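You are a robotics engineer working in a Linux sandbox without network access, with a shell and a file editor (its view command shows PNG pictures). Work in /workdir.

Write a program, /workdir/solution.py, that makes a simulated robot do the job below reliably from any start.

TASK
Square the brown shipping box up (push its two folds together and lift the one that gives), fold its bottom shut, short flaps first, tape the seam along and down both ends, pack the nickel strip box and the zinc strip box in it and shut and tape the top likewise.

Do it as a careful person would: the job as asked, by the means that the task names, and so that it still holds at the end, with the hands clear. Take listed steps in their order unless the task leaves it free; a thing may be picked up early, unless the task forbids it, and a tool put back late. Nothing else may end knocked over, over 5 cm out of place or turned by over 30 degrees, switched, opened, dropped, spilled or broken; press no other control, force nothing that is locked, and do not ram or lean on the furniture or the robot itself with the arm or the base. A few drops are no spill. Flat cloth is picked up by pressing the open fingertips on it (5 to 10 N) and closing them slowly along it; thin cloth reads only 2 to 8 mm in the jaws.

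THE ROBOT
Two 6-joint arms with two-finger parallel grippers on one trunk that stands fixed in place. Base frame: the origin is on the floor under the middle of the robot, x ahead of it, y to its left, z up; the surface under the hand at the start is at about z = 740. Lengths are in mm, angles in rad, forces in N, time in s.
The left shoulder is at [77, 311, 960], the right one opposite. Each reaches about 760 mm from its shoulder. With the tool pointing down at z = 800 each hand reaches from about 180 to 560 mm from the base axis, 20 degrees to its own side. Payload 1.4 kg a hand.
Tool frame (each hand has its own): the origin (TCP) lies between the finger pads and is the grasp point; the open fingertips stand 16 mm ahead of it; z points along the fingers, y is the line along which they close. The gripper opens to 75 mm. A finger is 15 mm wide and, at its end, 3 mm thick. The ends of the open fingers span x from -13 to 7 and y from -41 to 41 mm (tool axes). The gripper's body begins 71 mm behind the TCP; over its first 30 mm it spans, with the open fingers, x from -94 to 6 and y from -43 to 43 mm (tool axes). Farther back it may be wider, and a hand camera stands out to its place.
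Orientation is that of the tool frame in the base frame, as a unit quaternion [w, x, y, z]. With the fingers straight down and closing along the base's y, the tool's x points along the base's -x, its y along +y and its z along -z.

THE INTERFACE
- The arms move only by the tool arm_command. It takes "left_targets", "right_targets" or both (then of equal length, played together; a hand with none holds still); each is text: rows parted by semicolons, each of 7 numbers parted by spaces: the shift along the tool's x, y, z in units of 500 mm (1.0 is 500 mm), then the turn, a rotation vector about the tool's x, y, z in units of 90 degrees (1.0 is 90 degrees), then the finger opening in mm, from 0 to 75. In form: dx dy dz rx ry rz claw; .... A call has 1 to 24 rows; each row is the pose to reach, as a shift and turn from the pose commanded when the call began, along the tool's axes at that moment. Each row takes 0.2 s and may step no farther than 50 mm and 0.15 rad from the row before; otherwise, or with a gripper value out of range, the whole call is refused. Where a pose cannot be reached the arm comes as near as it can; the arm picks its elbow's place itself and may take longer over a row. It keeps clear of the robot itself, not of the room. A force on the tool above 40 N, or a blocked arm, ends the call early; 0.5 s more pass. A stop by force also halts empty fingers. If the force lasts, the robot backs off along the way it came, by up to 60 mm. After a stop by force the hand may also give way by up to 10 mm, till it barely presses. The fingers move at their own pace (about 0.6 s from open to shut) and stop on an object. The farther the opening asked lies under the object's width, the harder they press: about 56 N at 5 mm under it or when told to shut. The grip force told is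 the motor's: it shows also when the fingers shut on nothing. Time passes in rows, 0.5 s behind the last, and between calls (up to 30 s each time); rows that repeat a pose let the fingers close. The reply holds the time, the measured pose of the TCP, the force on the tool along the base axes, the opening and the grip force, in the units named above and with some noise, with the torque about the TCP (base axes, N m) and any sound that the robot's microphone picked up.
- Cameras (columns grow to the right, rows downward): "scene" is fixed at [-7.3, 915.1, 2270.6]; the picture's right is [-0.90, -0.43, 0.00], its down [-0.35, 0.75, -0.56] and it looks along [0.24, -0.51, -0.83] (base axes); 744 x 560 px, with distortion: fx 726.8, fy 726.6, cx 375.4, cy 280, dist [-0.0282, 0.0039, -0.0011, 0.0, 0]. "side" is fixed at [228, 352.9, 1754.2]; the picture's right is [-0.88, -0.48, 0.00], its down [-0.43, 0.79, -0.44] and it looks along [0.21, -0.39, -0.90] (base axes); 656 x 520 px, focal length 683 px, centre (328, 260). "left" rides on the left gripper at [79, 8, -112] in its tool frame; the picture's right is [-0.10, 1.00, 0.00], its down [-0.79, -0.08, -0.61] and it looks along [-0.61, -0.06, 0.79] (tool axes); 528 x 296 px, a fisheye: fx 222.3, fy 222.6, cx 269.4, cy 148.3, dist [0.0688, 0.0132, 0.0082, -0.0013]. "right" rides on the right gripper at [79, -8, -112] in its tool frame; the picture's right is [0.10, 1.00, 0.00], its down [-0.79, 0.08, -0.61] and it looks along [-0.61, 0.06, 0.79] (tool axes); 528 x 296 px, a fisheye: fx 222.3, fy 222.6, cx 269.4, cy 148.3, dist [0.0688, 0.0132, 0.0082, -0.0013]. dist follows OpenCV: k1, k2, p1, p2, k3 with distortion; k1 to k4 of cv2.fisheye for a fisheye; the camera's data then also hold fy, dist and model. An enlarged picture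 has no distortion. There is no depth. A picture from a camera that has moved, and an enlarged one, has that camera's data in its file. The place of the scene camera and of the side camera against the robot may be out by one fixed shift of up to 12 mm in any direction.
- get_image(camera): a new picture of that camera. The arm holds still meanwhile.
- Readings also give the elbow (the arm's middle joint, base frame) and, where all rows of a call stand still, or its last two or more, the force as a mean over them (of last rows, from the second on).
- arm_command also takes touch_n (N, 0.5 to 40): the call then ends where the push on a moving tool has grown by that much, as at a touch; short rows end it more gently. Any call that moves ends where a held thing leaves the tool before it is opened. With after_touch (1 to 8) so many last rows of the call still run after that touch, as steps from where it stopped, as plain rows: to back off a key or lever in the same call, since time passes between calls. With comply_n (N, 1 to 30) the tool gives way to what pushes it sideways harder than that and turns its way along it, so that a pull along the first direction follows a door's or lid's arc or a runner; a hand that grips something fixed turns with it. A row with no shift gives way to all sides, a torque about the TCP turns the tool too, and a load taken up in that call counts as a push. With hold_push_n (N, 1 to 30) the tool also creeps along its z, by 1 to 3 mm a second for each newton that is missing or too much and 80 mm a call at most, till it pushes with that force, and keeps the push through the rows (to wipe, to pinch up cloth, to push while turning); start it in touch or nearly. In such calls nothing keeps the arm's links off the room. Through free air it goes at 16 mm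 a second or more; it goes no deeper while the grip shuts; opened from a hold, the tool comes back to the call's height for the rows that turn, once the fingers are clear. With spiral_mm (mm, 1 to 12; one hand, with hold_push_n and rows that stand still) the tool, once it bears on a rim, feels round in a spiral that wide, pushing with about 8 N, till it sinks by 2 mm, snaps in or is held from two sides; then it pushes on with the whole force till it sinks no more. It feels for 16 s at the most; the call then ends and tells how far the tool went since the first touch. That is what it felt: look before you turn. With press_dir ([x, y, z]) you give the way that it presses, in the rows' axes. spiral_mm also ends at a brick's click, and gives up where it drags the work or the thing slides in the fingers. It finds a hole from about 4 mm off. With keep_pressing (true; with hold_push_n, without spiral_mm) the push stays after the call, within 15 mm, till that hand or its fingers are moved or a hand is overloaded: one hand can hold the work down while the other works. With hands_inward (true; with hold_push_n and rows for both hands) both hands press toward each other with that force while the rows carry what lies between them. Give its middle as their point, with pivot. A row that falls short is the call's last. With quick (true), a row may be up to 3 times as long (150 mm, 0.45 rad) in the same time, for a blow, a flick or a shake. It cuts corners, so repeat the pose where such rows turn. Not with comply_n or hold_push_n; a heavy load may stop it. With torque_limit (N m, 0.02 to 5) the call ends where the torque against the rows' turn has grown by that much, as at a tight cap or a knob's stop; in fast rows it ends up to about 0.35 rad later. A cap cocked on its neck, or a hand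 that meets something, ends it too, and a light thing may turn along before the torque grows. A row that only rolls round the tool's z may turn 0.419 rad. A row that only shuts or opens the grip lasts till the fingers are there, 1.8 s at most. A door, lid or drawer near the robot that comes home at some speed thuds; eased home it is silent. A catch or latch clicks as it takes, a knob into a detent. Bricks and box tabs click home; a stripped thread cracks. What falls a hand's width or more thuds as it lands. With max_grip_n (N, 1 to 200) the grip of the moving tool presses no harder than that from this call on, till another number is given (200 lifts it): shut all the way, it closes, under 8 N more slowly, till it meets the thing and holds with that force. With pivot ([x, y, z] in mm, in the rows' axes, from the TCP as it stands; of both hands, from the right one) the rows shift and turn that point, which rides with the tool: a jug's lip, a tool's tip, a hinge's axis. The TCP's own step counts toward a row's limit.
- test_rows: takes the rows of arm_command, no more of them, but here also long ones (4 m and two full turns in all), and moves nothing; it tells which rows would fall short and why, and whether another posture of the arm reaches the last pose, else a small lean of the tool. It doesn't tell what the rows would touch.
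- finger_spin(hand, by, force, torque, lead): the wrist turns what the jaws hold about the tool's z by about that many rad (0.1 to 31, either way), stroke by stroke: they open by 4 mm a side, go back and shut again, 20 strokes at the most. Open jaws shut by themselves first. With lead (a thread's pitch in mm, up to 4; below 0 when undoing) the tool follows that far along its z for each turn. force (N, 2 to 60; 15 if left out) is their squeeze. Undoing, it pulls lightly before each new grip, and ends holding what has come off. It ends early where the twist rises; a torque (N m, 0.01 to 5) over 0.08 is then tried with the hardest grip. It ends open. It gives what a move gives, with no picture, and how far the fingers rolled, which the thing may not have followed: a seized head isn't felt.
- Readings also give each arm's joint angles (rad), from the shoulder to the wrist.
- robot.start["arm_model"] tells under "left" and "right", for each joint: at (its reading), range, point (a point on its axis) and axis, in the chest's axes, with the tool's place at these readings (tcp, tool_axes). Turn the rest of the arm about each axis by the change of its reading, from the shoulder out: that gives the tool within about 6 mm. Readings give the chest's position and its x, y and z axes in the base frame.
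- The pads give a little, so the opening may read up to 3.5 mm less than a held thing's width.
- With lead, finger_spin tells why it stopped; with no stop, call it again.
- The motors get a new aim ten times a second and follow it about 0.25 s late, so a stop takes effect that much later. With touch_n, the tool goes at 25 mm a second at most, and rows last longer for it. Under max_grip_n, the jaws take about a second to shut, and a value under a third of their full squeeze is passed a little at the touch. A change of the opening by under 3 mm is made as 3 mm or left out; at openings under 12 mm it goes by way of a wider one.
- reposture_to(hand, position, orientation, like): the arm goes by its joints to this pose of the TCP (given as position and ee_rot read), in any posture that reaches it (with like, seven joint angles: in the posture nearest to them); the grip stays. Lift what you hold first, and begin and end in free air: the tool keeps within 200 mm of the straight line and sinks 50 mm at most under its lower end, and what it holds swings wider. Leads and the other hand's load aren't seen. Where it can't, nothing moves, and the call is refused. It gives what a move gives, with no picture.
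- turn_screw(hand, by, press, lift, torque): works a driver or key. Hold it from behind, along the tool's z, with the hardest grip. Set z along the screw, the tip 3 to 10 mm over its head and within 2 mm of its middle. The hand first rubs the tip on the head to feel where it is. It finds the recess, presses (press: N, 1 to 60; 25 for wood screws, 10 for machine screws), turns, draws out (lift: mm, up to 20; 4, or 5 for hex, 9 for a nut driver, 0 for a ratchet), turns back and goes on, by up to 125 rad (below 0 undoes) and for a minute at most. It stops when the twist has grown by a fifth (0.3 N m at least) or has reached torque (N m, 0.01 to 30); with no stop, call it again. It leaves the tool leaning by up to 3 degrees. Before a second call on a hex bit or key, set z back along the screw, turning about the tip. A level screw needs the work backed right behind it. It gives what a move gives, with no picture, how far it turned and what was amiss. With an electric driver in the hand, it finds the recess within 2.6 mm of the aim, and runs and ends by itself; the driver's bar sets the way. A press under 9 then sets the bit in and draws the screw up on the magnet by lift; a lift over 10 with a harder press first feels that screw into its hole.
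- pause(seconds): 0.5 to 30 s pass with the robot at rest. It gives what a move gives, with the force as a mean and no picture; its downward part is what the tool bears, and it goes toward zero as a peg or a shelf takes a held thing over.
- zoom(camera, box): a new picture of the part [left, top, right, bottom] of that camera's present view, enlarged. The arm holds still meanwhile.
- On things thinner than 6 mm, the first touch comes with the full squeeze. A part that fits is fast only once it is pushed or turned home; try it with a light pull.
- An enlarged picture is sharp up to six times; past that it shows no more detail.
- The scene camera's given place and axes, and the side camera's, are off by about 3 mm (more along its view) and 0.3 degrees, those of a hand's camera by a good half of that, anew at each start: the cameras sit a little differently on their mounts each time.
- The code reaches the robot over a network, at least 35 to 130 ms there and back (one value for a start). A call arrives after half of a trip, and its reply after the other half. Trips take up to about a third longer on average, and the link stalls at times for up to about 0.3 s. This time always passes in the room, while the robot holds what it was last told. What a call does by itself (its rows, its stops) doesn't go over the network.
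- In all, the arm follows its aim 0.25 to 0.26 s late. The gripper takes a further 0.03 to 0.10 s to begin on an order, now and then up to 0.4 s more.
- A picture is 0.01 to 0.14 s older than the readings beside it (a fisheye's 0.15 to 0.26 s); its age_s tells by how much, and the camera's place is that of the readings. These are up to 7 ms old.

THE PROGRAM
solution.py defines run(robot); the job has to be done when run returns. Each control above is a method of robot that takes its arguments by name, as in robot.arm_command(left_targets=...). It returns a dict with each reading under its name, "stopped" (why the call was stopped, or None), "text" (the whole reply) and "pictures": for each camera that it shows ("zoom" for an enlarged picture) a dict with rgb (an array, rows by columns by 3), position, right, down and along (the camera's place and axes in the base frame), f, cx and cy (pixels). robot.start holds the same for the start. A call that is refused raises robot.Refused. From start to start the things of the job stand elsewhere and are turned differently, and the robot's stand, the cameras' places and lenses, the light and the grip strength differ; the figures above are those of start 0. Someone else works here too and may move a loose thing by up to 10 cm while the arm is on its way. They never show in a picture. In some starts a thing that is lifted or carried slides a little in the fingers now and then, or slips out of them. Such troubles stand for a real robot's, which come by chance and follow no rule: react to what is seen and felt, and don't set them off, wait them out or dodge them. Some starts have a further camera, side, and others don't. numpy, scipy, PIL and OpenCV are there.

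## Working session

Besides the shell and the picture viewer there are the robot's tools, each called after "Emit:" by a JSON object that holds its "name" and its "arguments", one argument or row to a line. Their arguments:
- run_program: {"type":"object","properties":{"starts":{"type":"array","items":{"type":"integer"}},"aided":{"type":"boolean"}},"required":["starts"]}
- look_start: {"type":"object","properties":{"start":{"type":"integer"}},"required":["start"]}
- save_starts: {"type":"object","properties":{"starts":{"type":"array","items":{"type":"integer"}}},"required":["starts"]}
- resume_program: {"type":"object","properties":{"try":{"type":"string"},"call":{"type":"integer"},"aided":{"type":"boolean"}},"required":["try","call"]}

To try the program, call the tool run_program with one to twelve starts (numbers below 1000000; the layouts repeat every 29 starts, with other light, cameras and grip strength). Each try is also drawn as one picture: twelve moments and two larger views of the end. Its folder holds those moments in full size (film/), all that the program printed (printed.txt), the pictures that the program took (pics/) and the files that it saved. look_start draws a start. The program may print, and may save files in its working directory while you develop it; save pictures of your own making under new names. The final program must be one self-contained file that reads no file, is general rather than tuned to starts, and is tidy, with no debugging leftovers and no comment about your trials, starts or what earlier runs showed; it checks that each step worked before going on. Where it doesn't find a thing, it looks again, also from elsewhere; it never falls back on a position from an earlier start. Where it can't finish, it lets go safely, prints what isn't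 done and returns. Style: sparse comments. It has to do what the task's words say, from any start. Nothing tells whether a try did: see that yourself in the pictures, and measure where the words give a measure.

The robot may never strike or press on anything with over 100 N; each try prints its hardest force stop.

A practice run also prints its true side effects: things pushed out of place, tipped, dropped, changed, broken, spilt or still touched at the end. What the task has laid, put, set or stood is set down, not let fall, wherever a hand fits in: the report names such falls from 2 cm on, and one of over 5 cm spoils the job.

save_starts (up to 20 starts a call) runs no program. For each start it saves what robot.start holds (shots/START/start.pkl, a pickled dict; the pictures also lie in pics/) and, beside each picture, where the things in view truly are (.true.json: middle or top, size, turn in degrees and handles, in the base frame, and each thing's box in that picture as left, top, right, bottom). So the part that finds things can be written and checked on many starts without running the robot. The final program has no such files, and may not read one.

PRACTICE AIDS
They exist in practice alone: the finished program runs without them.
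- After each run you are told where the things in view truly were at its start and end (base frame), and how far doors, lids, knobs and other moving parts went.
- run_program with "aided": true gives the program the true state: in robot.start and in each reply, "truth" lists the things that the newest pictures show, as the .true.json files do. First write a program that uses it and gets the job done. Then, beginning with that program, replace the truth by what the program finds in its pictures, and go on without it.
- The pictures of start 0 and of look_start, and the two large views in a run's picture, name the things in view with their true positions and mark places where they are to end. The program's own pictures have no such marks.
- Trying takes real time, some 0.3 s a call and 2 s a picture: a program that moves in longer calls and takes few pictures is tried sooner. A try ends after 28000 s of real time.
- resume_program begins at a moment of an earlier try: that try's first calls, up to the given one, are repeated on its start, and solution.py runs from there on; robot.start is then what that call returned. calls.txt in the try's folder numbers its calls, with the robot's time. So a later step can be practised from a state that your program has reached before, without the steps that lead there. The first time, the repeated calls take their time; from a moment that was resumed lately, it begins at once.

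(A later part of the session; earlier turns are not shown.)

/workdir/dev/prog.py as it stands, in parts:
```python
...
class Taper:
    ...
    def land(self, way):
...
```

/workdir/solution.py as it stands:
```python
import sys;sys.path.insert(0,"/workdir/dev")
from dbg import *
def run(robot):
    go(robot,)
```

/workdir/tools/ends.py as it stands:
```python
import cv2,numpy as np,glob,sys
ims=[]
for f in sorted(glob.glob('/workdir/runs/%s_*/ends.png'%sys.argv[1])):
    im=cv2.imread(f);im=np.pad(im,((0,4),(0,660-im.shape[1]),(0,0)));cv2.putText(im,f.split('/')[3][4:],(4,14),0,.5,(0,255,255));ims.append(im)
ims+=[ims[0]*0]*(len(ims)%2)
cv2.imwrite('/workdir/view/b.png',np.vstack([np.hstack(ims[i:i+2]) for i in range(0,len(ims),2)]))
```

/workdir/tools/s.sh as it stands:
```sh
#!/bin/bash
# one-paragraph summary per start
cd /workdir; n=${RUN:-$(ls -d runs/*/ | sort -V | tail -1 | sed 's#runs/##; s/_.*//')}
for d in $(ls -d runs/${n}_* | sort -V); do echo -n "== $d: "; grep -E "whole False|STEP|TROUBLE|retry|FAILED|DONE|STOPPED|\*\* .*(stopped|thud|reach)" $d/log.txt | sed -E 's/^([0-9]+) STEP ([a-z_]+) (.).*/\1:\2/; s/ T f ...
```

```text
truly, at the end (base frame, mm): brown shipping box middle [447.0, -80.0, 787.0], turned 0.0 degrees; nickel strip box middle [468.0, -146.0, 764.0], turned 90.0 degrees; brown shipping box inside top [447.0, -152.0, 748.0], turned 0.0 degrees; zinc strip box middle [414.0, -151.0, 765.0], turned 90.0 degrees; brown shipping box left top flap middle [381.0, -152.0, 829.0], turned to 90.0 degrees (shut 90.0, open 0.0); brown shipping box back top flap middle [448.0, -188.0, 833.0], turned to 90.1 degrees (shut 90.0, open 0.0); brown shipping box left wall middle [346.0, -152.0, 787.0], turned to 89.8 degrees (shut 90.0, open 0.0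); brown shipping box back wall middle [448.0, -224.0, 787.0], turned to 90.2 degrees (shut 90.0, open 0.0); red tape gun middle [438.0, -440.0, 769.0], turned 5.0 degrees; brown shipping box front top flap middle [447.0, -116.0, 833.0], turned to 90.3 degrees (shut 90.0, open 0.0); brown shipping box left bottom flap middle [381.0, -152.0, 745.0], turned to 89.7 degrees (shut 90.0, open 0.0); brown shipping box right top flap middle [514.0, -152.0, 829.0], turned to 90.0 degrees (shut 90.0, open 0.0); brown shipping box back bottom flap middle [448.0, -188.0, 742.0], turned to 90.0 degrees (shut 90.0, open 0.0); brown shipping box front bottom flap middle [447.0, -116.0, 742.0], turned to 90.0 degrees (shut 90.0, open 0.0); brown shipping box right wall middle [549.0, -152.0, 787.0], turned to 89.8 degrees (shut 90.0, open 0.0)
truly, parts that move: brown shipping box back bottom flap turns from 90 (shut) to 0 (open) degrees: 0 at the start, -2.4 to 90.4 on the way, 90 at the end; brown shipping box front bottom flap turns from 90 (shut) to 0 (open) degrees: 0 at the start, -0.6 to 90.3 on the way, 90 at the end; brown shipping box left bottom flap turns from 90 (shut) to 0 (open) degrees: 0 at the start, 0 to 142.5 on the way, 89.7 at the end; brown shipping box right bottom flap turns from 90 (shut) to 0 (open) degrees: -0 at the start, -0 to 143.9 on the way, 89.7 at the end; brown shipping box back wall turns from 90 (shut) to 0 (open) degrees: 178 at the start, 45 to 178 on the way, 90.2 at the end; brown shipping box left wall turns from 90 (shut) to 0 (open) degrees: 2 at the start, 2 to 135 on the way, 89.8 at the end; brown shipping box right wall turns from 90 (shut) to 0 (open) degrees: 2 at the start, 2 to 135 on the way, 89.8 at the end; brown shipping box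 back top flap turns from 90 (shut) to 0 (open) degrees: 0 at the start, -1.6 to 90.3 on the way, 90.1 at the end

start 132: the program ran to its end; ended at 1508 s after 803 calls; force stops 0; side effects: none; picture: runs/112_start132/film.png
truly, at the start (base frame, mm): brown shipping box middle [446.0, -260.0, 742.0], turned -75.0 degrees; nickel strip box middle [320.0, -17.0, 758.0], turned -84.0 degrees; brown shipping box inside top [408.0, -271.0, 813.0], turned -75.0 degrees; zinc strip box middle [466.0, 39.0, 758.0], turned 180.0 degrees; brown shipping box left bottom flap middle [364.0, -251.0, 748.0], turned to 0.0 degrees (shut 90.0, open 0.0); brown shipping box front bottom flap middle [368.0, -281.0, 742.0], turned to 0.0 degrees (shut 90.0, open 0.0); brown shipping box left wall middle [438.0, -231.0, 748.0], turned to 2.0 degrees (shut 90.0, open 0.0); brown shipping box back bottom flap middle [404.0, -417.0, 751.0], turned to 0.0 degrees (shut 90.0, open 0.0); brown shipping box back wall middle [482.0, -396.0, 751.0], turned to 178.0 degrees (shut 90.0, open 0.0); brown shipping box left top flap middle [513.0, -211.0, 748.0], turned to 0.0 degrees (shut 90.0, open 0.0); brown shipping box front top flap middle [525.0, -239.0, 742.0], turned to 0.0 degrees (shut 90.0, open 0.0); brown shipping box back top flap middle [561.0, -375.0, 751.0], turned to 0.0 degrees (shut 90.0, open 0.0); red tape gun middle [502.0, -562.0, 769.0], turned -2.0 degrees
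truly, at the end (base frame, mm): brown shipping box middle [442.0, -79.0, 787.0], turned -1.0 degrees; nickel strip box middle [473.0, -144.0, 765.0], turned -91.0 degrees; brown shipping box inside top [440.0, -150.0, 748.0], turned -1.0 degrees; zinc strip box middle [407.0, -143.0, 765.0], turned 90.0 degrees; brown shipping box left top flap middle [374.0, -149.0, 829.0], turned to 90.0 degrees (shut 90.0, open 0.0); brown shipping box back top flap middle [440.0, -187.0, 833.0], turned to 90.1 degrees (shut 90.0, open 0.0); brown shipping box left wall middle [339.0, -149.0, 787.0], turned to 89.8 degrees (shut 90.0, open 0.0); brown shipping box back wall middle [439.0, -222.0, 787.0], turned to 90.2 degrees (shut 90.0, open 0.0); brown shipping box front top flap middle [441.0, -114.0, 833.0], turned to 90.3 degrees (shut 90.0, open 0.0); brown shipping box left bottom flap middle [374.0, -149.0, 745.0], turned to 89.7 degrees (shut 90.0, open 0.0); brown shipping box right top flap middle [507.0, -152.0, 829.0], turned to 90.0 degrees (shut 90.0, open 0.0); brown shipping box back bottom flap middle [440.0, -187.0, 742.0], turned to 90.0 degrees (shut 90.0, open 0.0); brown shipping box front bottom flap middle [441.0, -114.0, 742.0], turned to 90.0 degrees (shut 90.0, open 0.0); brown shipping box right wall middle [542.0, -152.0, 787.0], turned to 89.8 degrees (shut 90.0, open 0.0); red tape gun middle [504.0, -563.0, 769.0], turned -2.0 degrees
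truly, parts that move: brown shipping box left bottom flap turns from 90 (shut) to 0 (open) degrees: 0 at the start, 0 to 141.7 on the way, 89.7 at the end; brown shipping box front bottom flap turns from 90 (shut) to 0 (open) degrees: 0 at the start, -0.9 to 90.3 on the way, 90 at the end; brown shipping box left wall turns from 90 (shut) to 0 (open) degrees: 2 at the start, 2 to 135 on the way, 89.8 at the end; brown shipping box back bottom flap turns from 90 (shut) to 0 (open) degrees: 0 at the start, -3.5 to 90.4 on the way, 90 at the end; brown shipping box back wall turns from 90 (shut) to 0 (open) degrees: 178 at the start, 45 to 178 on the way, 90.2 at the end; brown shipping box left top flap turns from 90 (shut) to 0 (open) degrees: 0 at the start, 0 to 129.4 on the way, 90 at the end; brown shipping box front top flap turns from 90 (shut) to 0 (open) degrees: 0 at the start, -2.9 to 90.3 on the way, 90.3 at the end; brown shipping box back top flap turns from 90 (shut) to 0 (open) degrees: 0 at the start, -2.5 to 90.4 on the way, 90.1 at the end

start 133: the program ran to its end; ended at 1400 s after 767 calls; force stops 0; side effects: none; picture: runs/112_start133/film.png
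truly, at the start (base frame, mm): brown shipping box middle [360.0, -87.0, 742.0], turned -57.0 degrees; nickel strip box middle [386.0, 150.0, 758.0], turned -178.0 degrees; brown shipping box inside top [326.0, -108.0, 813.0], turned -57.0 degrees; zinc strip box middle [522.0, 220.0, 758.0], turned -171.0 degrees; brown shipping box back wall middle [435.0, -204.0, 751.0], turned to 178.0 degrees (shut 90.0, open 0.0); brown shipping box back bottom flap middle [367.0, -248.0, 751.0], turned to 0.0 degrees (shut 90.0, open 0.0); brown shipping box front bottom flap middle [291.0, -131.0, 742.0], turned to 0.0 degrees (shut 90.0, open 0.0); brown shipping box left wall middle [343.0, -61.0, 748.0], turned to 2.0 degrees (shut 90.0, open 0.0); brown shipping box left bottom flap middle [278.0, -103.0, 748.0], turned to 0.0 degrees (shut 90.0, open 0.0); brown shipping box back top flap middle [504.0, -160.0, 751.0], turned to 0.0 degrees (shut 90.0, open 0.0); brown shipping box front top flap middle [428.0, -43.0, 742.0], turned to 0.0 degrees (shut 90.0, open 0.0); brown shipping box left top flap middle [408.0, -19.0, 748.0], turned to 0.0 degrees (shut 90.0, open 0.0); red tape gun middle [505.0, -410.0, 769.0], turned 7.0 degrees; box leaflet middle [715.0, -87.0, 873.0], turned -82.0 degrees
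truly, at the end (base frame, mm): brown shipping box middle [446.0, -78.0, 787.0], turned 1.0 degrees; nickel strip box middle [468.0, -145.0, 764.0], turned 91.0 degrees; zinc strip box middle [413.0, -149.0, 765.0], turned 90.0 degrees; brown shipping box left top flap middle [382.0, -151.0, 829.0], turned to 89.9 degrees (shut 90.0, open 0.0); brown shipping box back top flap middle [449.0, -186.0, 833.0], turned to 90.1 degrees (shut 90.0, open 0.0); brown shipping box left wall middle [346.0, -152.0, 787.0], turned to 89.8 degrees (shut 90.0, open 0.0); brown shipping box back wall middle [449.0, -222.0, 787.0], turned to 90.2 degrees (shut 90.0, open 0.0); brown shipping box front top flap middle [447.0, -114.0, 833.0], turned to 90.3 degrees (shut 90.0, open 0.0); brown shipping box left bottom flap middle [382.0, -151.0, 745.0], turned to 89.7 degrees (shut 90.0, open 0.0); brown shipping box right top flap middle [514.0, -149.0, 829.0], turned to 90.0 degrees (shut 90.0, open 0.0); brown shipping box back bottom flap middle [449.0, -186.0, 742.0], turned to 90.0 degrees (shut 90.0, open 0.0); red tape gun middle [531.0, -414.0, 769.0], turned 7.0 degrees; brown shipping box front bottom flap middle [447.0, -114.0, 742.0], turned to 90.0 degrees (shut 90.0, open 0.0); brown shipping box right wall middle [550.0, -148.0, 787.0], turned to 89.8 degrees (shut 90.0, open 0.0)
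truly, parts that move: brown shipping box back wall turns from 90 (shut) to 0 (open) degrees: 178 at the start, 45 to 178 on the way, 90.2 at the end; brown shipping box back bottom flap turns from 90 (shut) to 0 (open) degrees: 0 at the start, -2.2 to 90.4 on the way, 90 at the end; brown shipping box front bottom flap turns from 90 (shut) to 0 (open) degrees: 0 at the start, -0.4 to 90.3 on the way, 90 at the end; brown shipping box left wall turns from 90 (shut) to 0 (open) degrees: 2 at the start, 2 to 135 on the way, 89.8 at the end; brown shipping box left bottom flap turns from 90 (shut) to 0 (open) degrees: 0 at the start, 0 to 142 on the way, 89.7 at the end; brown shipping box back top flap turns from 90 (shut) to 0 (open) degrees: 0 at the start, -2.2 to 90.3 on the way, 90.1 at the end; brown shipping box front top flap turns from 90 (shut) to 0 (open) degrees: 0 at the start, -1.5 to 90.3 on the way, 90.3 at the end; brown shipping box left top flap turns from 90 (shut) to 0 (open) degrees: 0 at the start, 0 to 129.3 on the way, 89.9 at the end

start 136: the program ran to its end; ended at 1809 s after 1045 calls; force stops 2, the hardest at 40 N; side effects: none; picture: runs/112_start136/film.png
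truly, at the start (base frame, mm): brown shipping box middle [415.0, -125.0, 742.0], turned -97.0 degrees; nickel strip box middle [385.0, 60.0, 758.0], turned 132.0 degrees; brown shipping box inside top [376.0, -120.0, 813.0], turned -97.0 degrees; zinc strip box middle [522.0, 92.0, 758.0], turned 55.0 degrees; brown shipping box front bottom flap middle [334.0, -115.0, 742.0], turned to 0.0 degrees (shut 90.0, open 0.0); brown shipping box left bottom flap middle [342.0, -86.0, 748.0], turned to 0.0 degrees (shut 90.0, open 0.0); brown shipping box back bottom flap middle [317.0, -254.0, 751.0], turned to 0.0 degrees (shut 90.0, open 0.0); brown shipping box left wall middle [419.0, -95.0, 748.0], turned to 2.0 degrees (shut 90.0, open 0.0); brown shipping box back wall middle [398.0, -264.0, 751.0], turned to 178.0 degrees (shut 90.0, open 0.0); brown shipping box left top flap middle [496.0, -105.0, 748.0], turned to 0.0 degrees (shut 90.0, open 0.0); brown shipping box front top flap middle [496.0, -135.0, 742.0], turned to 0.0 degrees (shut 90.0, open 0.0); brown shipping box back top flap middle [479.0, -274.0, 751.0], turned to 0.0 degrees (shut 90.0, open 0.0); red tape gun middle [447.0, -494.0, 769.0], turned -4.0 degrees
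truly, at the end (base frame, mm): brown shipping box middle [424.0, -29.0, 787.0], turned 7.0 degrees; nickel strip box middle [452.0, -85.0, 764.0], turned 98.0 degrees; brown shipping box inside top [433.0, -100.0, 748.0], turned 7.0 degrees; zinc strip box middle [400.0, -102.0, 765.0], turned -82.0 degrees; brown shipping box left top flap middle [368.0, -109.0, 829.0], turned to 90.0 degrees (shut 90.0, open 0.0); brown shipping box back top flap middle [438.0, -136.0, 833.0], turned to 90.1 degrees (shut 90.0, open 0.0); brown shipping box left wall middle [332.0, -113.0, 787.0], turned to 89.8 degrees (shut 90.0, open 0.0); brown shipping box back wall middle [442.0, -172.0, 787.0], turned to 90.2 degrees (shut 90.0, open 0.0); red tape gun middle [445.0, -495.0, 769.0], turned -4.0 degrees; brown shipping box front top flap middle [429.0, -65.0, 833.0], turned to 90.3 degrees (shut 90.0, open 0.0); brown shipping box left bottom flap middle [368.0, -109.0, 745.0], turned to 89.7 degrees (shut 90.0, open 0.0); brown shipping box back bottom flap middle [438.0, -136.0, 742.0], turned to 90.0 degrees (shut 90.0, open 0.0); brown shipping box right top flap middle [499.0, -92.0, 829.0], turned to 90.0 degrees (shut 90.0, open 0.0); brown shipping box front bottom flap middle [429.0, -65.0, 742.0], turned to 90.0 degrees (shut 90.0, open 0.0); brown shipping box right wall middle [534.0, -88.0, 787.0], turned to 89.8 degrees (shut 90.0, open 0.0)
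truly, parts that move: brown shipping box front bottom flap turns from 90 (shut) to 0 (open) degrees: 0 at the start, -0.5 to 90.3 on the way, 90 at the end; brown shipping box left bottom flap turns from 90 (shut) to 0 (open) degrees: 0 at the start, 0 to 141.5 on the way, 89.7 at the end; brown shipping box back bottom flap turns from 90 (shut) to 0 (open) degrees: 0 at the start, -1.9 to 90.4 on the way, 90 at the end; brown shipping box left wall turns from 90 (shut) to 0 (open) degrees: 2 at the start, 2 to 135 on the way, 89.8 at the end; brown shipping box back wall turns from 90 (shut) to 0 (open) degrees: 178 at the start, 45 to 178 on the way, 90.2 at the end; brown shipping box left top flap turns from 90 (shut) to 0 (open) degrees: 0 at the start, 0 to 129.4 on the way, 90 at the end; brown shipping box front top flap turns from 90 (shut) to 0 (open) degrees: 0 at the start, -2.1 to 90.3 on the way, 90.3 at the end; brown shipping box back top flap turns from 90 (shut) to 0 (open) degrees: 0 at the start, -2 to 90.3 on the way, 90.1 at the end

start 137: the program ran to its end; ended at 1366 s after 763 calls; force stops 0; side effects: none; picture: runs/112_start137/film.png
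truly, at the start (base frame, mm): brown shipping box middle [369.0, 16.0, 742.0], turned -93.0 degrees; nickel strip box middle [352.0, 198.0, 758.0], turned -94.0 degrees; brown shipping box inside top [329.0, 18.0, 813.0], turned -93.0 degrees; zinc strip box middle [549.0, 197.0, 758.0], turned -50.0 degrees; brown shipping box back bottom flap middle [279.0, -119.0, 751.0], turned to 0.0 degrees (shut 90.0, open 0.0); brown shipping box front bottom flap middle [287.0, 20.0, 742.0], turned to 0.0 degrees (shut 90.0, open 0.0); brown shipping box left bottom flap middle [293.0, 50.0, 748.0], turned to 0.0 degrees (shut 90.0, open 0.0); brown shipping box right bottom flap middle [282.0, -150.0, 744.0], turned to -0.0 degrees (shut 90.0, open 0.0); brown shipping box back wall middle [361.0, -124.0, 751.0], turned to 178.0 degrees (shut 90.0, open 0.0); brown shipping box left wall middle [370.0, 46.0, 748.0], turned to 2.0 degrees (shut 90.0, open 0.0); brown shipping box right wall middle [359.0, -154.0, 744.0], turned to 2.0 degrees (shut 90.0, open 0.0); brown shipping box back top flap middle [442.0, -129.0, 751.0], turned to 0.0 degrees (shut 90.0, open 0.0); brown shipping box front top flap middle [450.0, 11.0, 742.0], turned to 0.0 degrees (shut 90.0, open 0.0); brown shipping box left top flap middle [447.0, 41.0, 748.0], turned to 0.0 degrees (shut 90.0, open 0.0); brown shipping box right top flap middle [436.0, -158.0, 744.0], turned to -0.0 degrees (shut 90.0, open 0.0)
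truly, at the end (base frame, mm): brown shipping box middle [457.0, -94.0, 787.0], turned -1.0 degrees; nickel strip box middle [477.0, -158.0, 764.0], turned 89.0 degrees; zinc strip box middle [422.0, -166.0, 765.0], turned -92.0 degrees; brown shipping box left top flap middle [390.0, -165.0, 829.0], turned to 89.9 degrees (shut 90.0, open 0.0); brown shipping box back top flap middle [455.0, -202.0, 833.0], turned to 90.1 degrees (shut 90.0, open 0.0); brown shipping box left wall middle [354.0, -164.0, 787.0], turned to 89.9 degrees (shut 90.0, open 0.0); brown shipping box back wall middle [454.0, -238.0, 787.0], turned to 90.1 degrees (shut 90.0, open 0.0); brown shipping box front top flap middle [456.0, -130.0, 833.0], turned to 90.2 degrees (shut 90.0, open 0.0); brown shipping box left bottom flap middle [390.0, -165.0, 745.0], turned to 89.7 degrees (shut 90.0, open 0.0); red tape gun middle [483.0, -408.0, 769.0], turned 3.0 degrees; brown shipping box right top flap middle [522.0, -168.0, 829.0], turned to 89.9 degrees (shut 90.0, open 0.0); brown shipping box back bottom flap middle [455.0, -202.0, 742.0], turned to 90.0 degrees (shut 90.0, open 0.0); brown shipping box front bottom flap middle [456.0, -130.0, 742.0], turned to 90.0 degrees (shut 90.0, open 0.0); brown shipping box right wall middle [558.0, -168.0, 787.0], turned to 89.9 degrees (shut 90.0, open 0.0)
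truly, parts that move: brown shipping box back bottom flap turns from 90 (shut) to 0 (open) degrees: 0 at the start, -3.5 to 90.4 on the way, 90 at the end; brown shipping box front bottom flap turns from 90 (shut) to 0 (open) degrees: 0 at the start, 0 to 90.3 on the way, 90 at the end; brown shipping box left bottom flap turns from 90 (shut) to 0 (open) degrees: 0 at the start, 0 to 142.1 on the way, 89.7 at the end; brown shipping box right bottom flap turns from 90 (shut) to 0 (open) degrees: -0 at the start, -0 to 142.8 on the way, 89.7 at the end; brown shipping box back wall turns from 90 (shut) to 0 (open) degrees: 178 at the start, 45 to 178 on the way, 90.1 at the end; brown shipping box left wall turns from 90 (shut) to 0 (open) degrees: 2 at the start, 2 to 135 on the way, 89.9 at the end; brown shipping box right wall turns from 90 (shut) to 0 (open) degrees: 2 at the start, 2 to 135 on the way, 89.9 at the end; brown shipping box back top flap turns from 90 (shut) to 0 (open) degrees: 0 at the start, -1 to 90.3 on the way, 90.1 at the end

start 138: the program ran to its end; ended at 1360 s after 766 calls; force stops 0; side effects: none; picture: runs/112_start138/film.png
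truly, at the start (base frame, mm): brown shipping box middle [404.0, -117.0, 742.0], turned -92.0 degrees; nickel strip box middle [383.0, 121.0, 758.0], turned -70.0 degrees; brown shipping box inside top [364.0, -115.0, 813.0], turned -92.0 degrees; zinc strip box middle [523.0, 72.0, 758.0], turned 117.0 degrees; brown shipping box back bottom flap middle [317.0, -254.0, 751.0], turned to 0.0 degrees (shut 90.0, open 0.0); brown shipping box front bottom flap middle [323.0, -114.0, 742.0], turned to 0.0 degrees (shut 90.0, open 0.0); brown shipping box left bottom flap middle [328.0, -84.0, 748.0], turned to 0.0 degrees (shut 90.0, open 0.0); brown shipping box right bottom flap middle [320.0, -284.0, 744.0], turned to -0.0 degrees (shut 90.0, open 0.0); brown shipping box back wall middle [399.0, -257.0, 751.0], turned to 178.0 degrees (shut 90.0, open 0.0); brown shipping box left wall middle [405.0, -87.0, 748.0], turned to 2.0 degrees (shut 90.0, open 0.0); brown shipping box right wall middle [397.0, -287.0, 744.0], turned to 2.0 degrees (shut 90.0, open 0.0); brown shipping box back top flap middle [480.0, -260.0, 751.0], turned to 0.0 degrees (shut 90.0, open 0.0); brown shipping box left top flap middle [483.0, -90.0, 748.0], turned to 0.0 degrees (shut 90.0, open 0.0); brown shipping box front top flap middle [485.0, -120.0, 742.0], turned to 0.0 degrees (shut 90.0, open 0.0); brown shipping box right top flap middle [475.0, -290.0, 744.0], turned to -0.0 degrees (shut 90.0, open 0.0)
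truly, at the end (base frame, mm): brown shipping box middle [455.0, -104.0, 787.0], turned -1.0 degrees; nickel strip box middle [491.0, -175.0, 765.0], turned -92.0 degrees; brown shipping box inside top [453.0, -175.0, 748.0], turned -1.0 degrees; zinc strip box middle [418.0, -176.0, 765.0], turned 89.0 degrees; brown shipping box left top flap middle [387.0, -174.0, 829.0], turned to 90.0 degrees (shut 90.0, open 0.0); brown shipping box back top flap middle [452.0, -212.0, 833.0], turned to 90.0 degrees (shut 90.0, open 0.0); brown shipping box left wall middle [351.0, -173.0, 787.0], turned to 89.8 degrees (shut 90.0, open 0.0); brown shipping box back wall middle [451.0, -247.0, 787.0], turned to 90.2 degrees (shut 90.0, open 0.0); brown shipping box front top flap middle [454.0, -139.0, 833.0], turned to 90.3 degrees (shut 90.0, open 0.0); brown shipping box left bottom flap middle [387.0, -174.0, 745.0], turned to 89.7 degrees (shut 90.0, open 0.0); brown shipping box right top flap middle [519.0, -177.0, 829.0], turned to 90.0 degrees (shut 90.0, open 0.0); brown shipping box back bottom flap middle [452.0, -212.0, 742.0], turned to 90.0 degrees (shut 90.0, open 0.0); brown shipping box front bottom flap middle [454.0, -139.0, 742.0], turned to 90.0 degrees (shut 90.0, open 0.0); brown shipping box right wall middle [555.0, -178.0, 787.0], turned to 89.8 degrees (shut 90.0, open 0.0); red tape gun middle [583.0, -457.0, 769.0], turned -6.0 degrees
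truly, parts that move: brown shipping box back bottom flap turns from 90 (shut) to 0 (open) degrees: 0 at the start, -2.1 to 90.4 on the way, 90 at the end; brown shipping box front bottom flap turns from 90 (shut) to 0 (open) degrees: 0 at the start, -0.4 to 90.4 on the way, 90 at the end; brown shipping box left bottom flap turns from 90 (shut) to 0 (open) degrees: 0 at the start, 0 to 142.4 on the way, 89.7 at the end; brown shipping box right bottom flap turns from 90 (shut) to 0 (open) degrees: -0 at the start, -0 to 143.8 on the way, 89.7 at the end; brown shipping box back wall turns from 90 (shut) to 0 (open) degrees: 178 at the start, 45 to 178 on the way, 90.2 at the end; brown shipping box left wall turns from 90 (shut) to 0 (open) degrees: 2 at the start, 2 to 135 on the way, 89.8 at the end; brown shipping box right wall turns from 90 (shut) to 0 (open) degrees: 2 at the start, 2 to 135 on the way, 89.8 at the end; brown shipping box back top flap turns from 90 (shut) to 0 (open) degrees: 0 at the start, -1.6 to 90.3 on the way, 90 at the end

start 139: the program ran to its end; ended at 1369 s after 759 calls; force stops 0; side effects: none; picture: runs/112_start139/film.png
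truly, at the start (base frame, mm): brown shipping box middle [277.0, -104.0, 742.0], turned -80.0 degrees; nickel strip box middle [292.0, 145.0, 758.0], turned -126.0 degrees; brown shipping box inside top [238.0, -111.0, 813.0], turned -80.0 degrees; zinc strip box middle [420.0, 80.0, 758.0], turned -166.0 degrees; brown shipping box left wall middle [272.0, -74.0, 748.0], turned to 2.0 degrees (shut 90.0, open 0.0); brown shipping box left top flap middle [348.0, -60.0, 748.0], turned to 0.0 degrees (shut 90.0, open 0.0); brown shipping box front top flap middle [357.0, -89.0, 742.0], turned to 0.0 degrees (shut 90.0, open 0.0); brown shipping box back wall middle [302.0, -242.0, 751.0], turned to 178.0 degrees (shut 90.0, open 0.0); brown shipping box back top flap middle [382.0, -227.0, 751.0], turned to 0.0 degrees (shut 90.0, open 0.0); brown shipping box left bottom flap middle [196.0, -88.0, 748.0], turned to 0.0 degrees (shut 90.0, open 0.0); brown shipping box front bottom flap middle [197.0, -118.0, 742.0], turned to 0.0 degrees (shut 90.0, open 0.0); brown shipping box right wall middle [308.0, -271.0, 744.0], turned to 2.0 degrees (shut 90.0, open 0.0); brown shipping box right top flap middle [384.0, -257.0, 744.0], turned to -0.0 degrees (shut 90.0, open 0.0); brown shipping box back bottom flap middle [222.0, -256.0, 751.0], turned to 0.0 degrees (shut 90.0, open 0.0); brown shipping box right bottom flap middle [231.0, -285.0, 744.0], turned to -0.0 degrees (shut 90.0, open 0.0); box leaflet middle [716.0, -7.0, 873.0], turned -91.0 degrees
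truly, at the end (base frame, mm): brown shipping box middle [449.0, -196.0, 787.0], turned -176.0 degrees; nickel strip box middle [422.0, -140.0, 764.0], turned 95.0 degrees; brown shipping box inside top [444.0, -125.0, 748.0], turned -176.0 degrees; zinc strip box middle [480.0, -123.0, 765.0], turned -88.0 degrees; brown shipping box right top flap middle [378.0, -130.0, 829.0], turned to 90.0 degrees (shut 90.0, open 0.0); brown shipping box front top flap middle [447.0, -161.0, 833.0], turned to 90.2 degrees (shut 90.0, open 0.0); brown shipping box right wall middle [342.0, -132.0, 787.0], turned to 89.9 degrees (shut 90.0, open 0.0); brown shipping box back top flap middle [441.0, -88.0, 833.0], turned to 90.3 degrees (shut 90.0, open 0.0); brown shipping box front bottom flap middle [447.0, -161.0, 742.0], turned to 90.0 degrees (shut 90.0, open 0.0); brown shipping box left top flap middle [510.0, -119.0, 829.0], turned to 90.0 degrees (shut 90.0, open 0.0); brown shipping box back wall middle [438.0, -53.0, 787.0], turned to 90.1 degrees (shut 90.0, open 0.0); red tape gun middle [533.0, -464.0, 769.0], turned 14.0 degrees; brown shipping box back bottom flap middle [441.0, -88.0, 742.0], turned to 90.0 degrees (shut 90.0, open 0.0); brown shipping box left wall middle [545.0, -117.0, 787.0], turned to 89.9 degrees (shut 90.0, open 0.0); brown shipping box left bottom flap middle [510.0, -119.0, 745.0], turned to 89.7 degrees (shut 90.0, open 0.0)
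truly, parts that move: brown shipping box left wall turns from 90 (shut) to 0 (open) degrees: 2 at the start, 2 to 135 on the way, 89.9 at the end; brown shipping box left top flap turns from 90 (shut) to 0 (open) degrees: 0 at the start, 0 to 129.4 on the way, 90 at the end; brown shipping box front top flap turns from 90 (shut) to 0 (open) degrees: 0 at the start, -1.7 to 90.3 on the way, 90.2 at the end; brown shipping box back wall turns from 90 (shut) to 0 (open) degrees: 178 at the start, 45 to 178 on the way, 90.1 at the end; brown shipping box back top flap turns from 90 (shut) to 0 (open) degrees: 0 at the start, -2 to 90.3 on the way, 90.3 at the end; brown shipping box left bottom flap turns from 90 (shut) to 0 (open) degrees: 0 at the start, 0 to 142.3 on the way, 89.7 at the end; brown shipping box front bottom flap turns from 90 (shut) to 0 (open) degrees: 0 at the start, -0.8 to 90.3 on the way, 90 at the end; brown shipping box right wall turns from 90 (shut) to 0 (open) degrees: 2 at the start, 2 to 135 on the way, 89.9 at the end
```

```bash
cd /workdir; RUN=112 N=70 W=70 tools/s.sh; python3 tools/ends.py 112; cat > tools/near.sh <<'E'
for d in runs/$1_*; do echo -n "${d#runs/}: "; grep -E "^[0-9]+ (land 14|rolled .* 1[4-9][0-9]|cut|whole)" $d/log.txt | sed -E 's/^[0-9]+ land.* true\(([^)]*)\).*/L(\1)/; s/^[0-9]+ rolled ([0-9]+) ([0-9]+) .* true\(([^)]*)\).*/R\2(\3)/; s/^[0-9]+ cut /c/; s/^[0-9]+ whole (.).*/\1 |/' | tr '\n' ' '; echo; done
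E
bash tools/near.sh 112
```

```text
== runs/112_start116: 49:drag|81:open|112:up|130:fs|148:sh|164:seal|358:over|408:pack|418 TROUBLE row 6 (left hand): the held thing left the tool; |427:pack|456:pack|486:pack|495:sh|511:fs|529:sh|545:sh|561:seal|DONE|
== runs/112_start119: 49:drag|99:drag|115:open|146:up|164:fs|182:sh|198:seal|389:over|439:pack|469:pack|500:pack|509:sh|525:fs|543:sh|559:sh|575:seal|DONE|
== runs/112_start124: 49:drag|99:open|130:up|149:fs|167:sh|183:seal|392:over|440:pack|471:pack|502:pack|511:sh|527:fs|545:sh|561:sh|569 ** reach left the arm can't take that pose from this posture|579:seal|DONE|
== runs/112_start127: 49:drag|99:open|130:up|148:fs|166:sh|182:seal|339 ** reach right row 1 (row 1: joint 2, 6 at its end (1 is at the sh|351 TROUBLE the roller has left the seam|369:slide_box|392:slide_box|412:seal|581:over|632:pack|662:pack|692:pack|701:sh|717:fs|735:sh|743 ** reach right the arm can't take that pose from this posture|753:sh|761 ** reach right the arm can't take that pose from this posture|771:seal|DONE|
== runs/112_start128: 49:drag|54 retry the zinc has been moved|90:open|121:up|140:fs|158:sh|174:seal|370 ** reach right the arm can't take that pose from this posture|380:over|430:pack|479:pack|512:pack|521:sh|537:fs|555:sh|571:sh|587:seal|666 TROUBLE row 2 (left hand): the arm was blocked (hand on something |675 ** reach right the arm can't take that pose from this posture|687:seal|DONE|
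== runs/112_start129: 49:drag|97:open|128:up|146:fs|164:fs|182:sh|198:seal|391:over|442:pack|475:pack|505:pack|514:sh|530:fs|548:sh|564:sh|580:seal|DONE|
== runs/112_start132: 49:drag|98:drag|114:open|145:up|163:fs|181:sh|197:seal|380:over|430:pack|459:pack|489:pack|498:sh|514:fs|532:sh|548:sh|564:seal|DONE|
== runs/112_start133: 49:drag|56 retry the nickel is not in the left hand|93:open|124:up|142:fs|160:sh|176:seal|363:over|414:pack|444:pack|475:pack|484:sh|500:fs|518:sh|526 ** reach right the arm can't take that pose from this posture|536:sh|544 ** reach right the arm can't take that pose from this posture|554:seal|DONE|
== runs/112_start136: 49:drag|97:open|108 TROUBLE row 5 (right hand): the force on the tool passed its limit|119:open|146 TROUBLE row 5 (right hand): the force on the tool passed its limit|157:open|204:up|222:fs|240:sh|256:seal|443:over|492:pack|522:pack|552:pack|561:sh|577:fs|595:sh|611:sh|627:seal|812 whole False|828:slide_box|849:seal|DONE|
== runs/112_start137: 49:drag|65:open|112:up|130:fs|148:sh|164:seal|357:over|407:pack|442:pack|473:pack|482:sh|498:fs|516:sh|532:sh|548:seal|DONE|
== runs/112_start138: 49:drag|97:open|128:up|146:fs|164:sh|180:seal|372:over|422:pack|452:pack|482:pack|491:sh|507:fs|525:sh|533 ** reach right the arm can't take that pose from this posture|543:sh|551 ** reach right the arm can't take that pose from this posture|561:seal|DONE|
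== runs/112_start139: 49:drag|71 ** reach left the arm would meet the robot's body|72 ** reach left the arm would meet the robot's body|84:open|115:up|133:fs|151:sh|167:seal|362:over|412:pack|442:pack|473:pack|482:sh|498:fs|516:sh|532:sh|548:seal|735 ** reach right the arm can't take that pose from this posture|DONE|
112_start116: L(-117,2,-15) R2(-118,-8,-48) c48 T | L(-114,8,-17) R2(-114,16,-44) c48 T | 
112_start119: L(-118,3,-23) R1(-119,7,-47) c48 T | L(-116,8,-23) R2(-116,10,-46) c40 T | 
112_start124: L(-118,-3,-27) R1(-117,-4,-63) c48 T | L(-116,1,-24) R2(-115,-5,-51) c40 T | 
112_start127: L(-117,-5,-26) L(-117,-1,-18) R2(-116,2,-46) c48 T | L(-116,-1,-20) R1(-115,1,-44) c48 T | 
112_start128: L(-116,8,-26) R1(-116,6,-51) c48 T | L(-114,1,-21) R2(-116,-3,-51) c44 T | 
112_start129: L(-116,-1,-17) R2(-116,6,-48) c48 T | L(-116,-6,-24) R2(-114,-7,-47) c40 T | 
112_start132: L(-117,3,-23) R1(-116,3,-45) c48 T | L(-115,-3,-21) R2(-115,-3,-50) c40 T | 
112_start133: L(-117,-3,-19) R1(-116,4,-48) c48 T | L(-115,-3,-21) R2(-115,-1,-47) c48 T | 
112_start136: L(-117,-6,-23) R1(-116,-1,-42) c48 T | L(-116,-0,-23) R0(-115,-16,-43) c48 F | L(-114,-10,-22) R2(-115,-7,-50) c40 T | 
112_start137: L(-116,1,-22) R1(-115,-0,-54) c48 T | L(-115,0,-24) R2(-115,-1,-50) c48 T | 
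112_start138: L(-118,1,-18) R2(-116,4,-45) c48 T | L(-115,4,-20) R1(-115,4,-45) c48 T | 
112_start139: L(-118,-5,-25) R1(-116,-5,-54) c48 T | L(-115,5,-23) R2(-116,5,-50) c40 T | 
```

View /workdir/view/b.png

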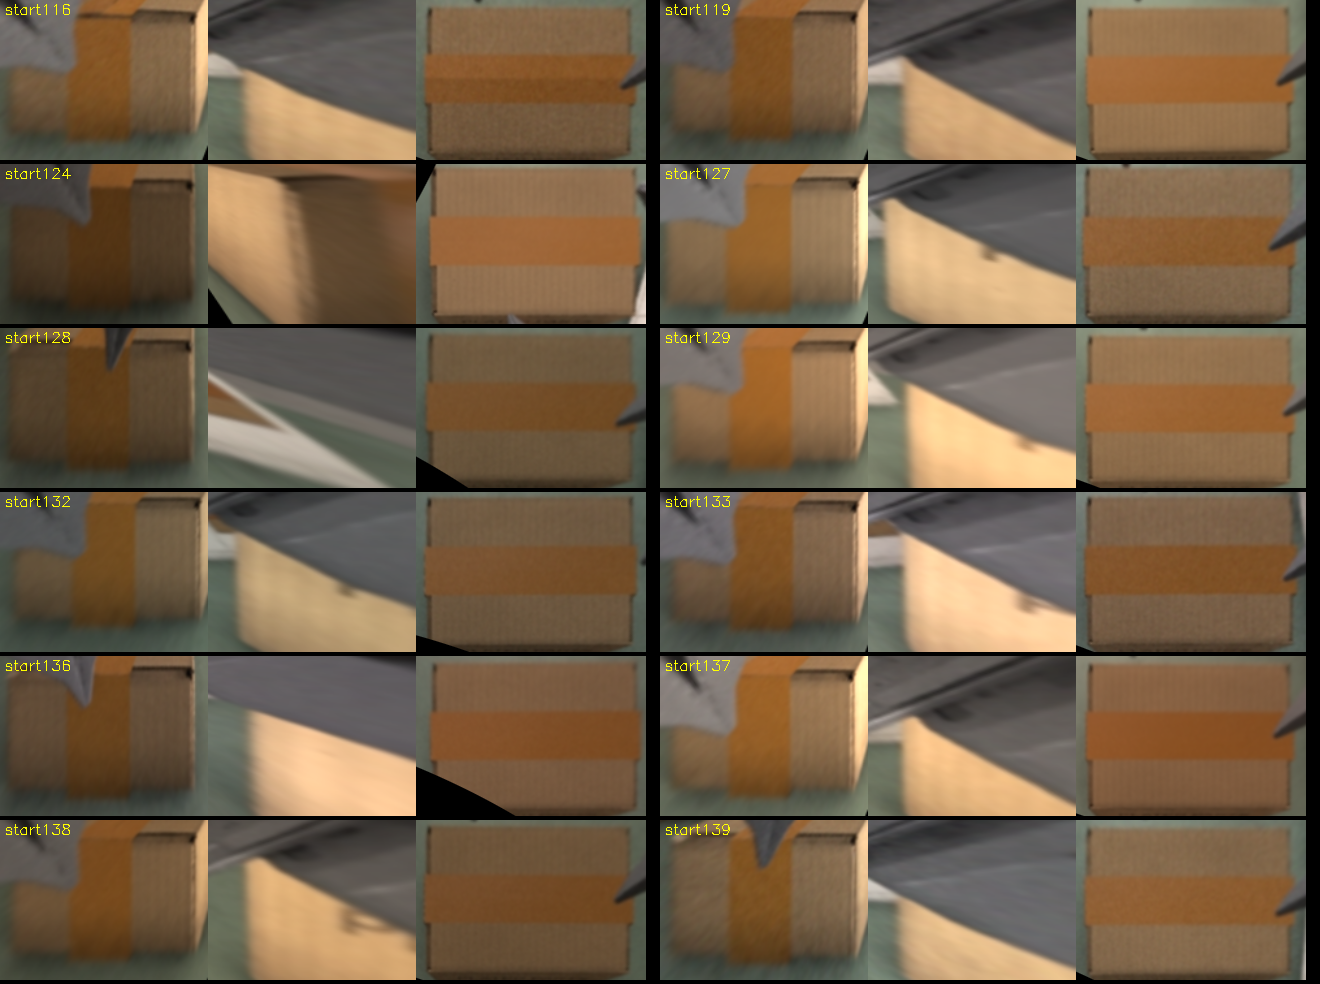

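```bash
cd /workdir; wc -l src/*.py; cat tools/mk.sh; cat tools/sol.sh; cat tools/s.sh; cat tools/f.sh
```

```text
  122 src/a_geo.py
  321 src/b_arm.py
  226 src/c_see.py
   84 src/d_things.py
  217 src/e_look.py
  154 src/f_moves.py
   85 src/g_plan.py
  202 src/h_hand.py
  130 src/i_tape.py
  427 src/j_job.py
 1968 total
#!/bin/bash
cd /workdir; cat src/*.py > dev/prog.py
#!/bin/bash
# writes the dev stub: args of go()
cd /workdir; tools/mk.sh; printf 'import sys;sys.path.insert(0,"/workdir/dev")\nfrom dbg import *\ndef run(robot):\n    go(robot,%s)\n' "$1" > solution.py
#!/bin/bash
# one-paragraph summary per start
cd /workdir; n=${RUN:-$(ls -d runs/*/ | sort -V | tail -1 | sed 's#runs/##; s/_.*//')}
for d in $(ls -d runs/${n}_* | sort -V); do echo -n "== $d: "; grep -E "whole False|STEP|TROUBLE|retry|FAILED|DONE|STOPPED|\*\* .*(stopped|thud|reach)" $d/log.txt | sed -E 's/^([0-9]+) STEP ([a-z_]+) (.).*/\1:\2/; s/ T front.*//; s/the commanded pose is now the measured one//; s/(reach [a-z]+).*: (the arm[^;]*).*/\1 \2/' | grep -v "\*\* .*stopped" | sed -E "s,a move was stopped: stopped in ,,; s,shift_box,sh,; s,fold_short,fs,; s,open_box,open,; s,stand_up,up,; s,turn_over,over," | cut -c1-${W:-110} | head -${N:-45} | tr '\n' '|'; echo; done
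f () 
{ 
    awk -v a=$2 -v b=$3 '{n=$1+0; if(n>0)c=n} c>=a&&c<=b' runs/$1/log.txt | grep -vE "${4:-^CK}" | sed 's/\.0\b//g; s/-0\b/0/g' | cut -c1-${W:-170}
}
f "$@"
```

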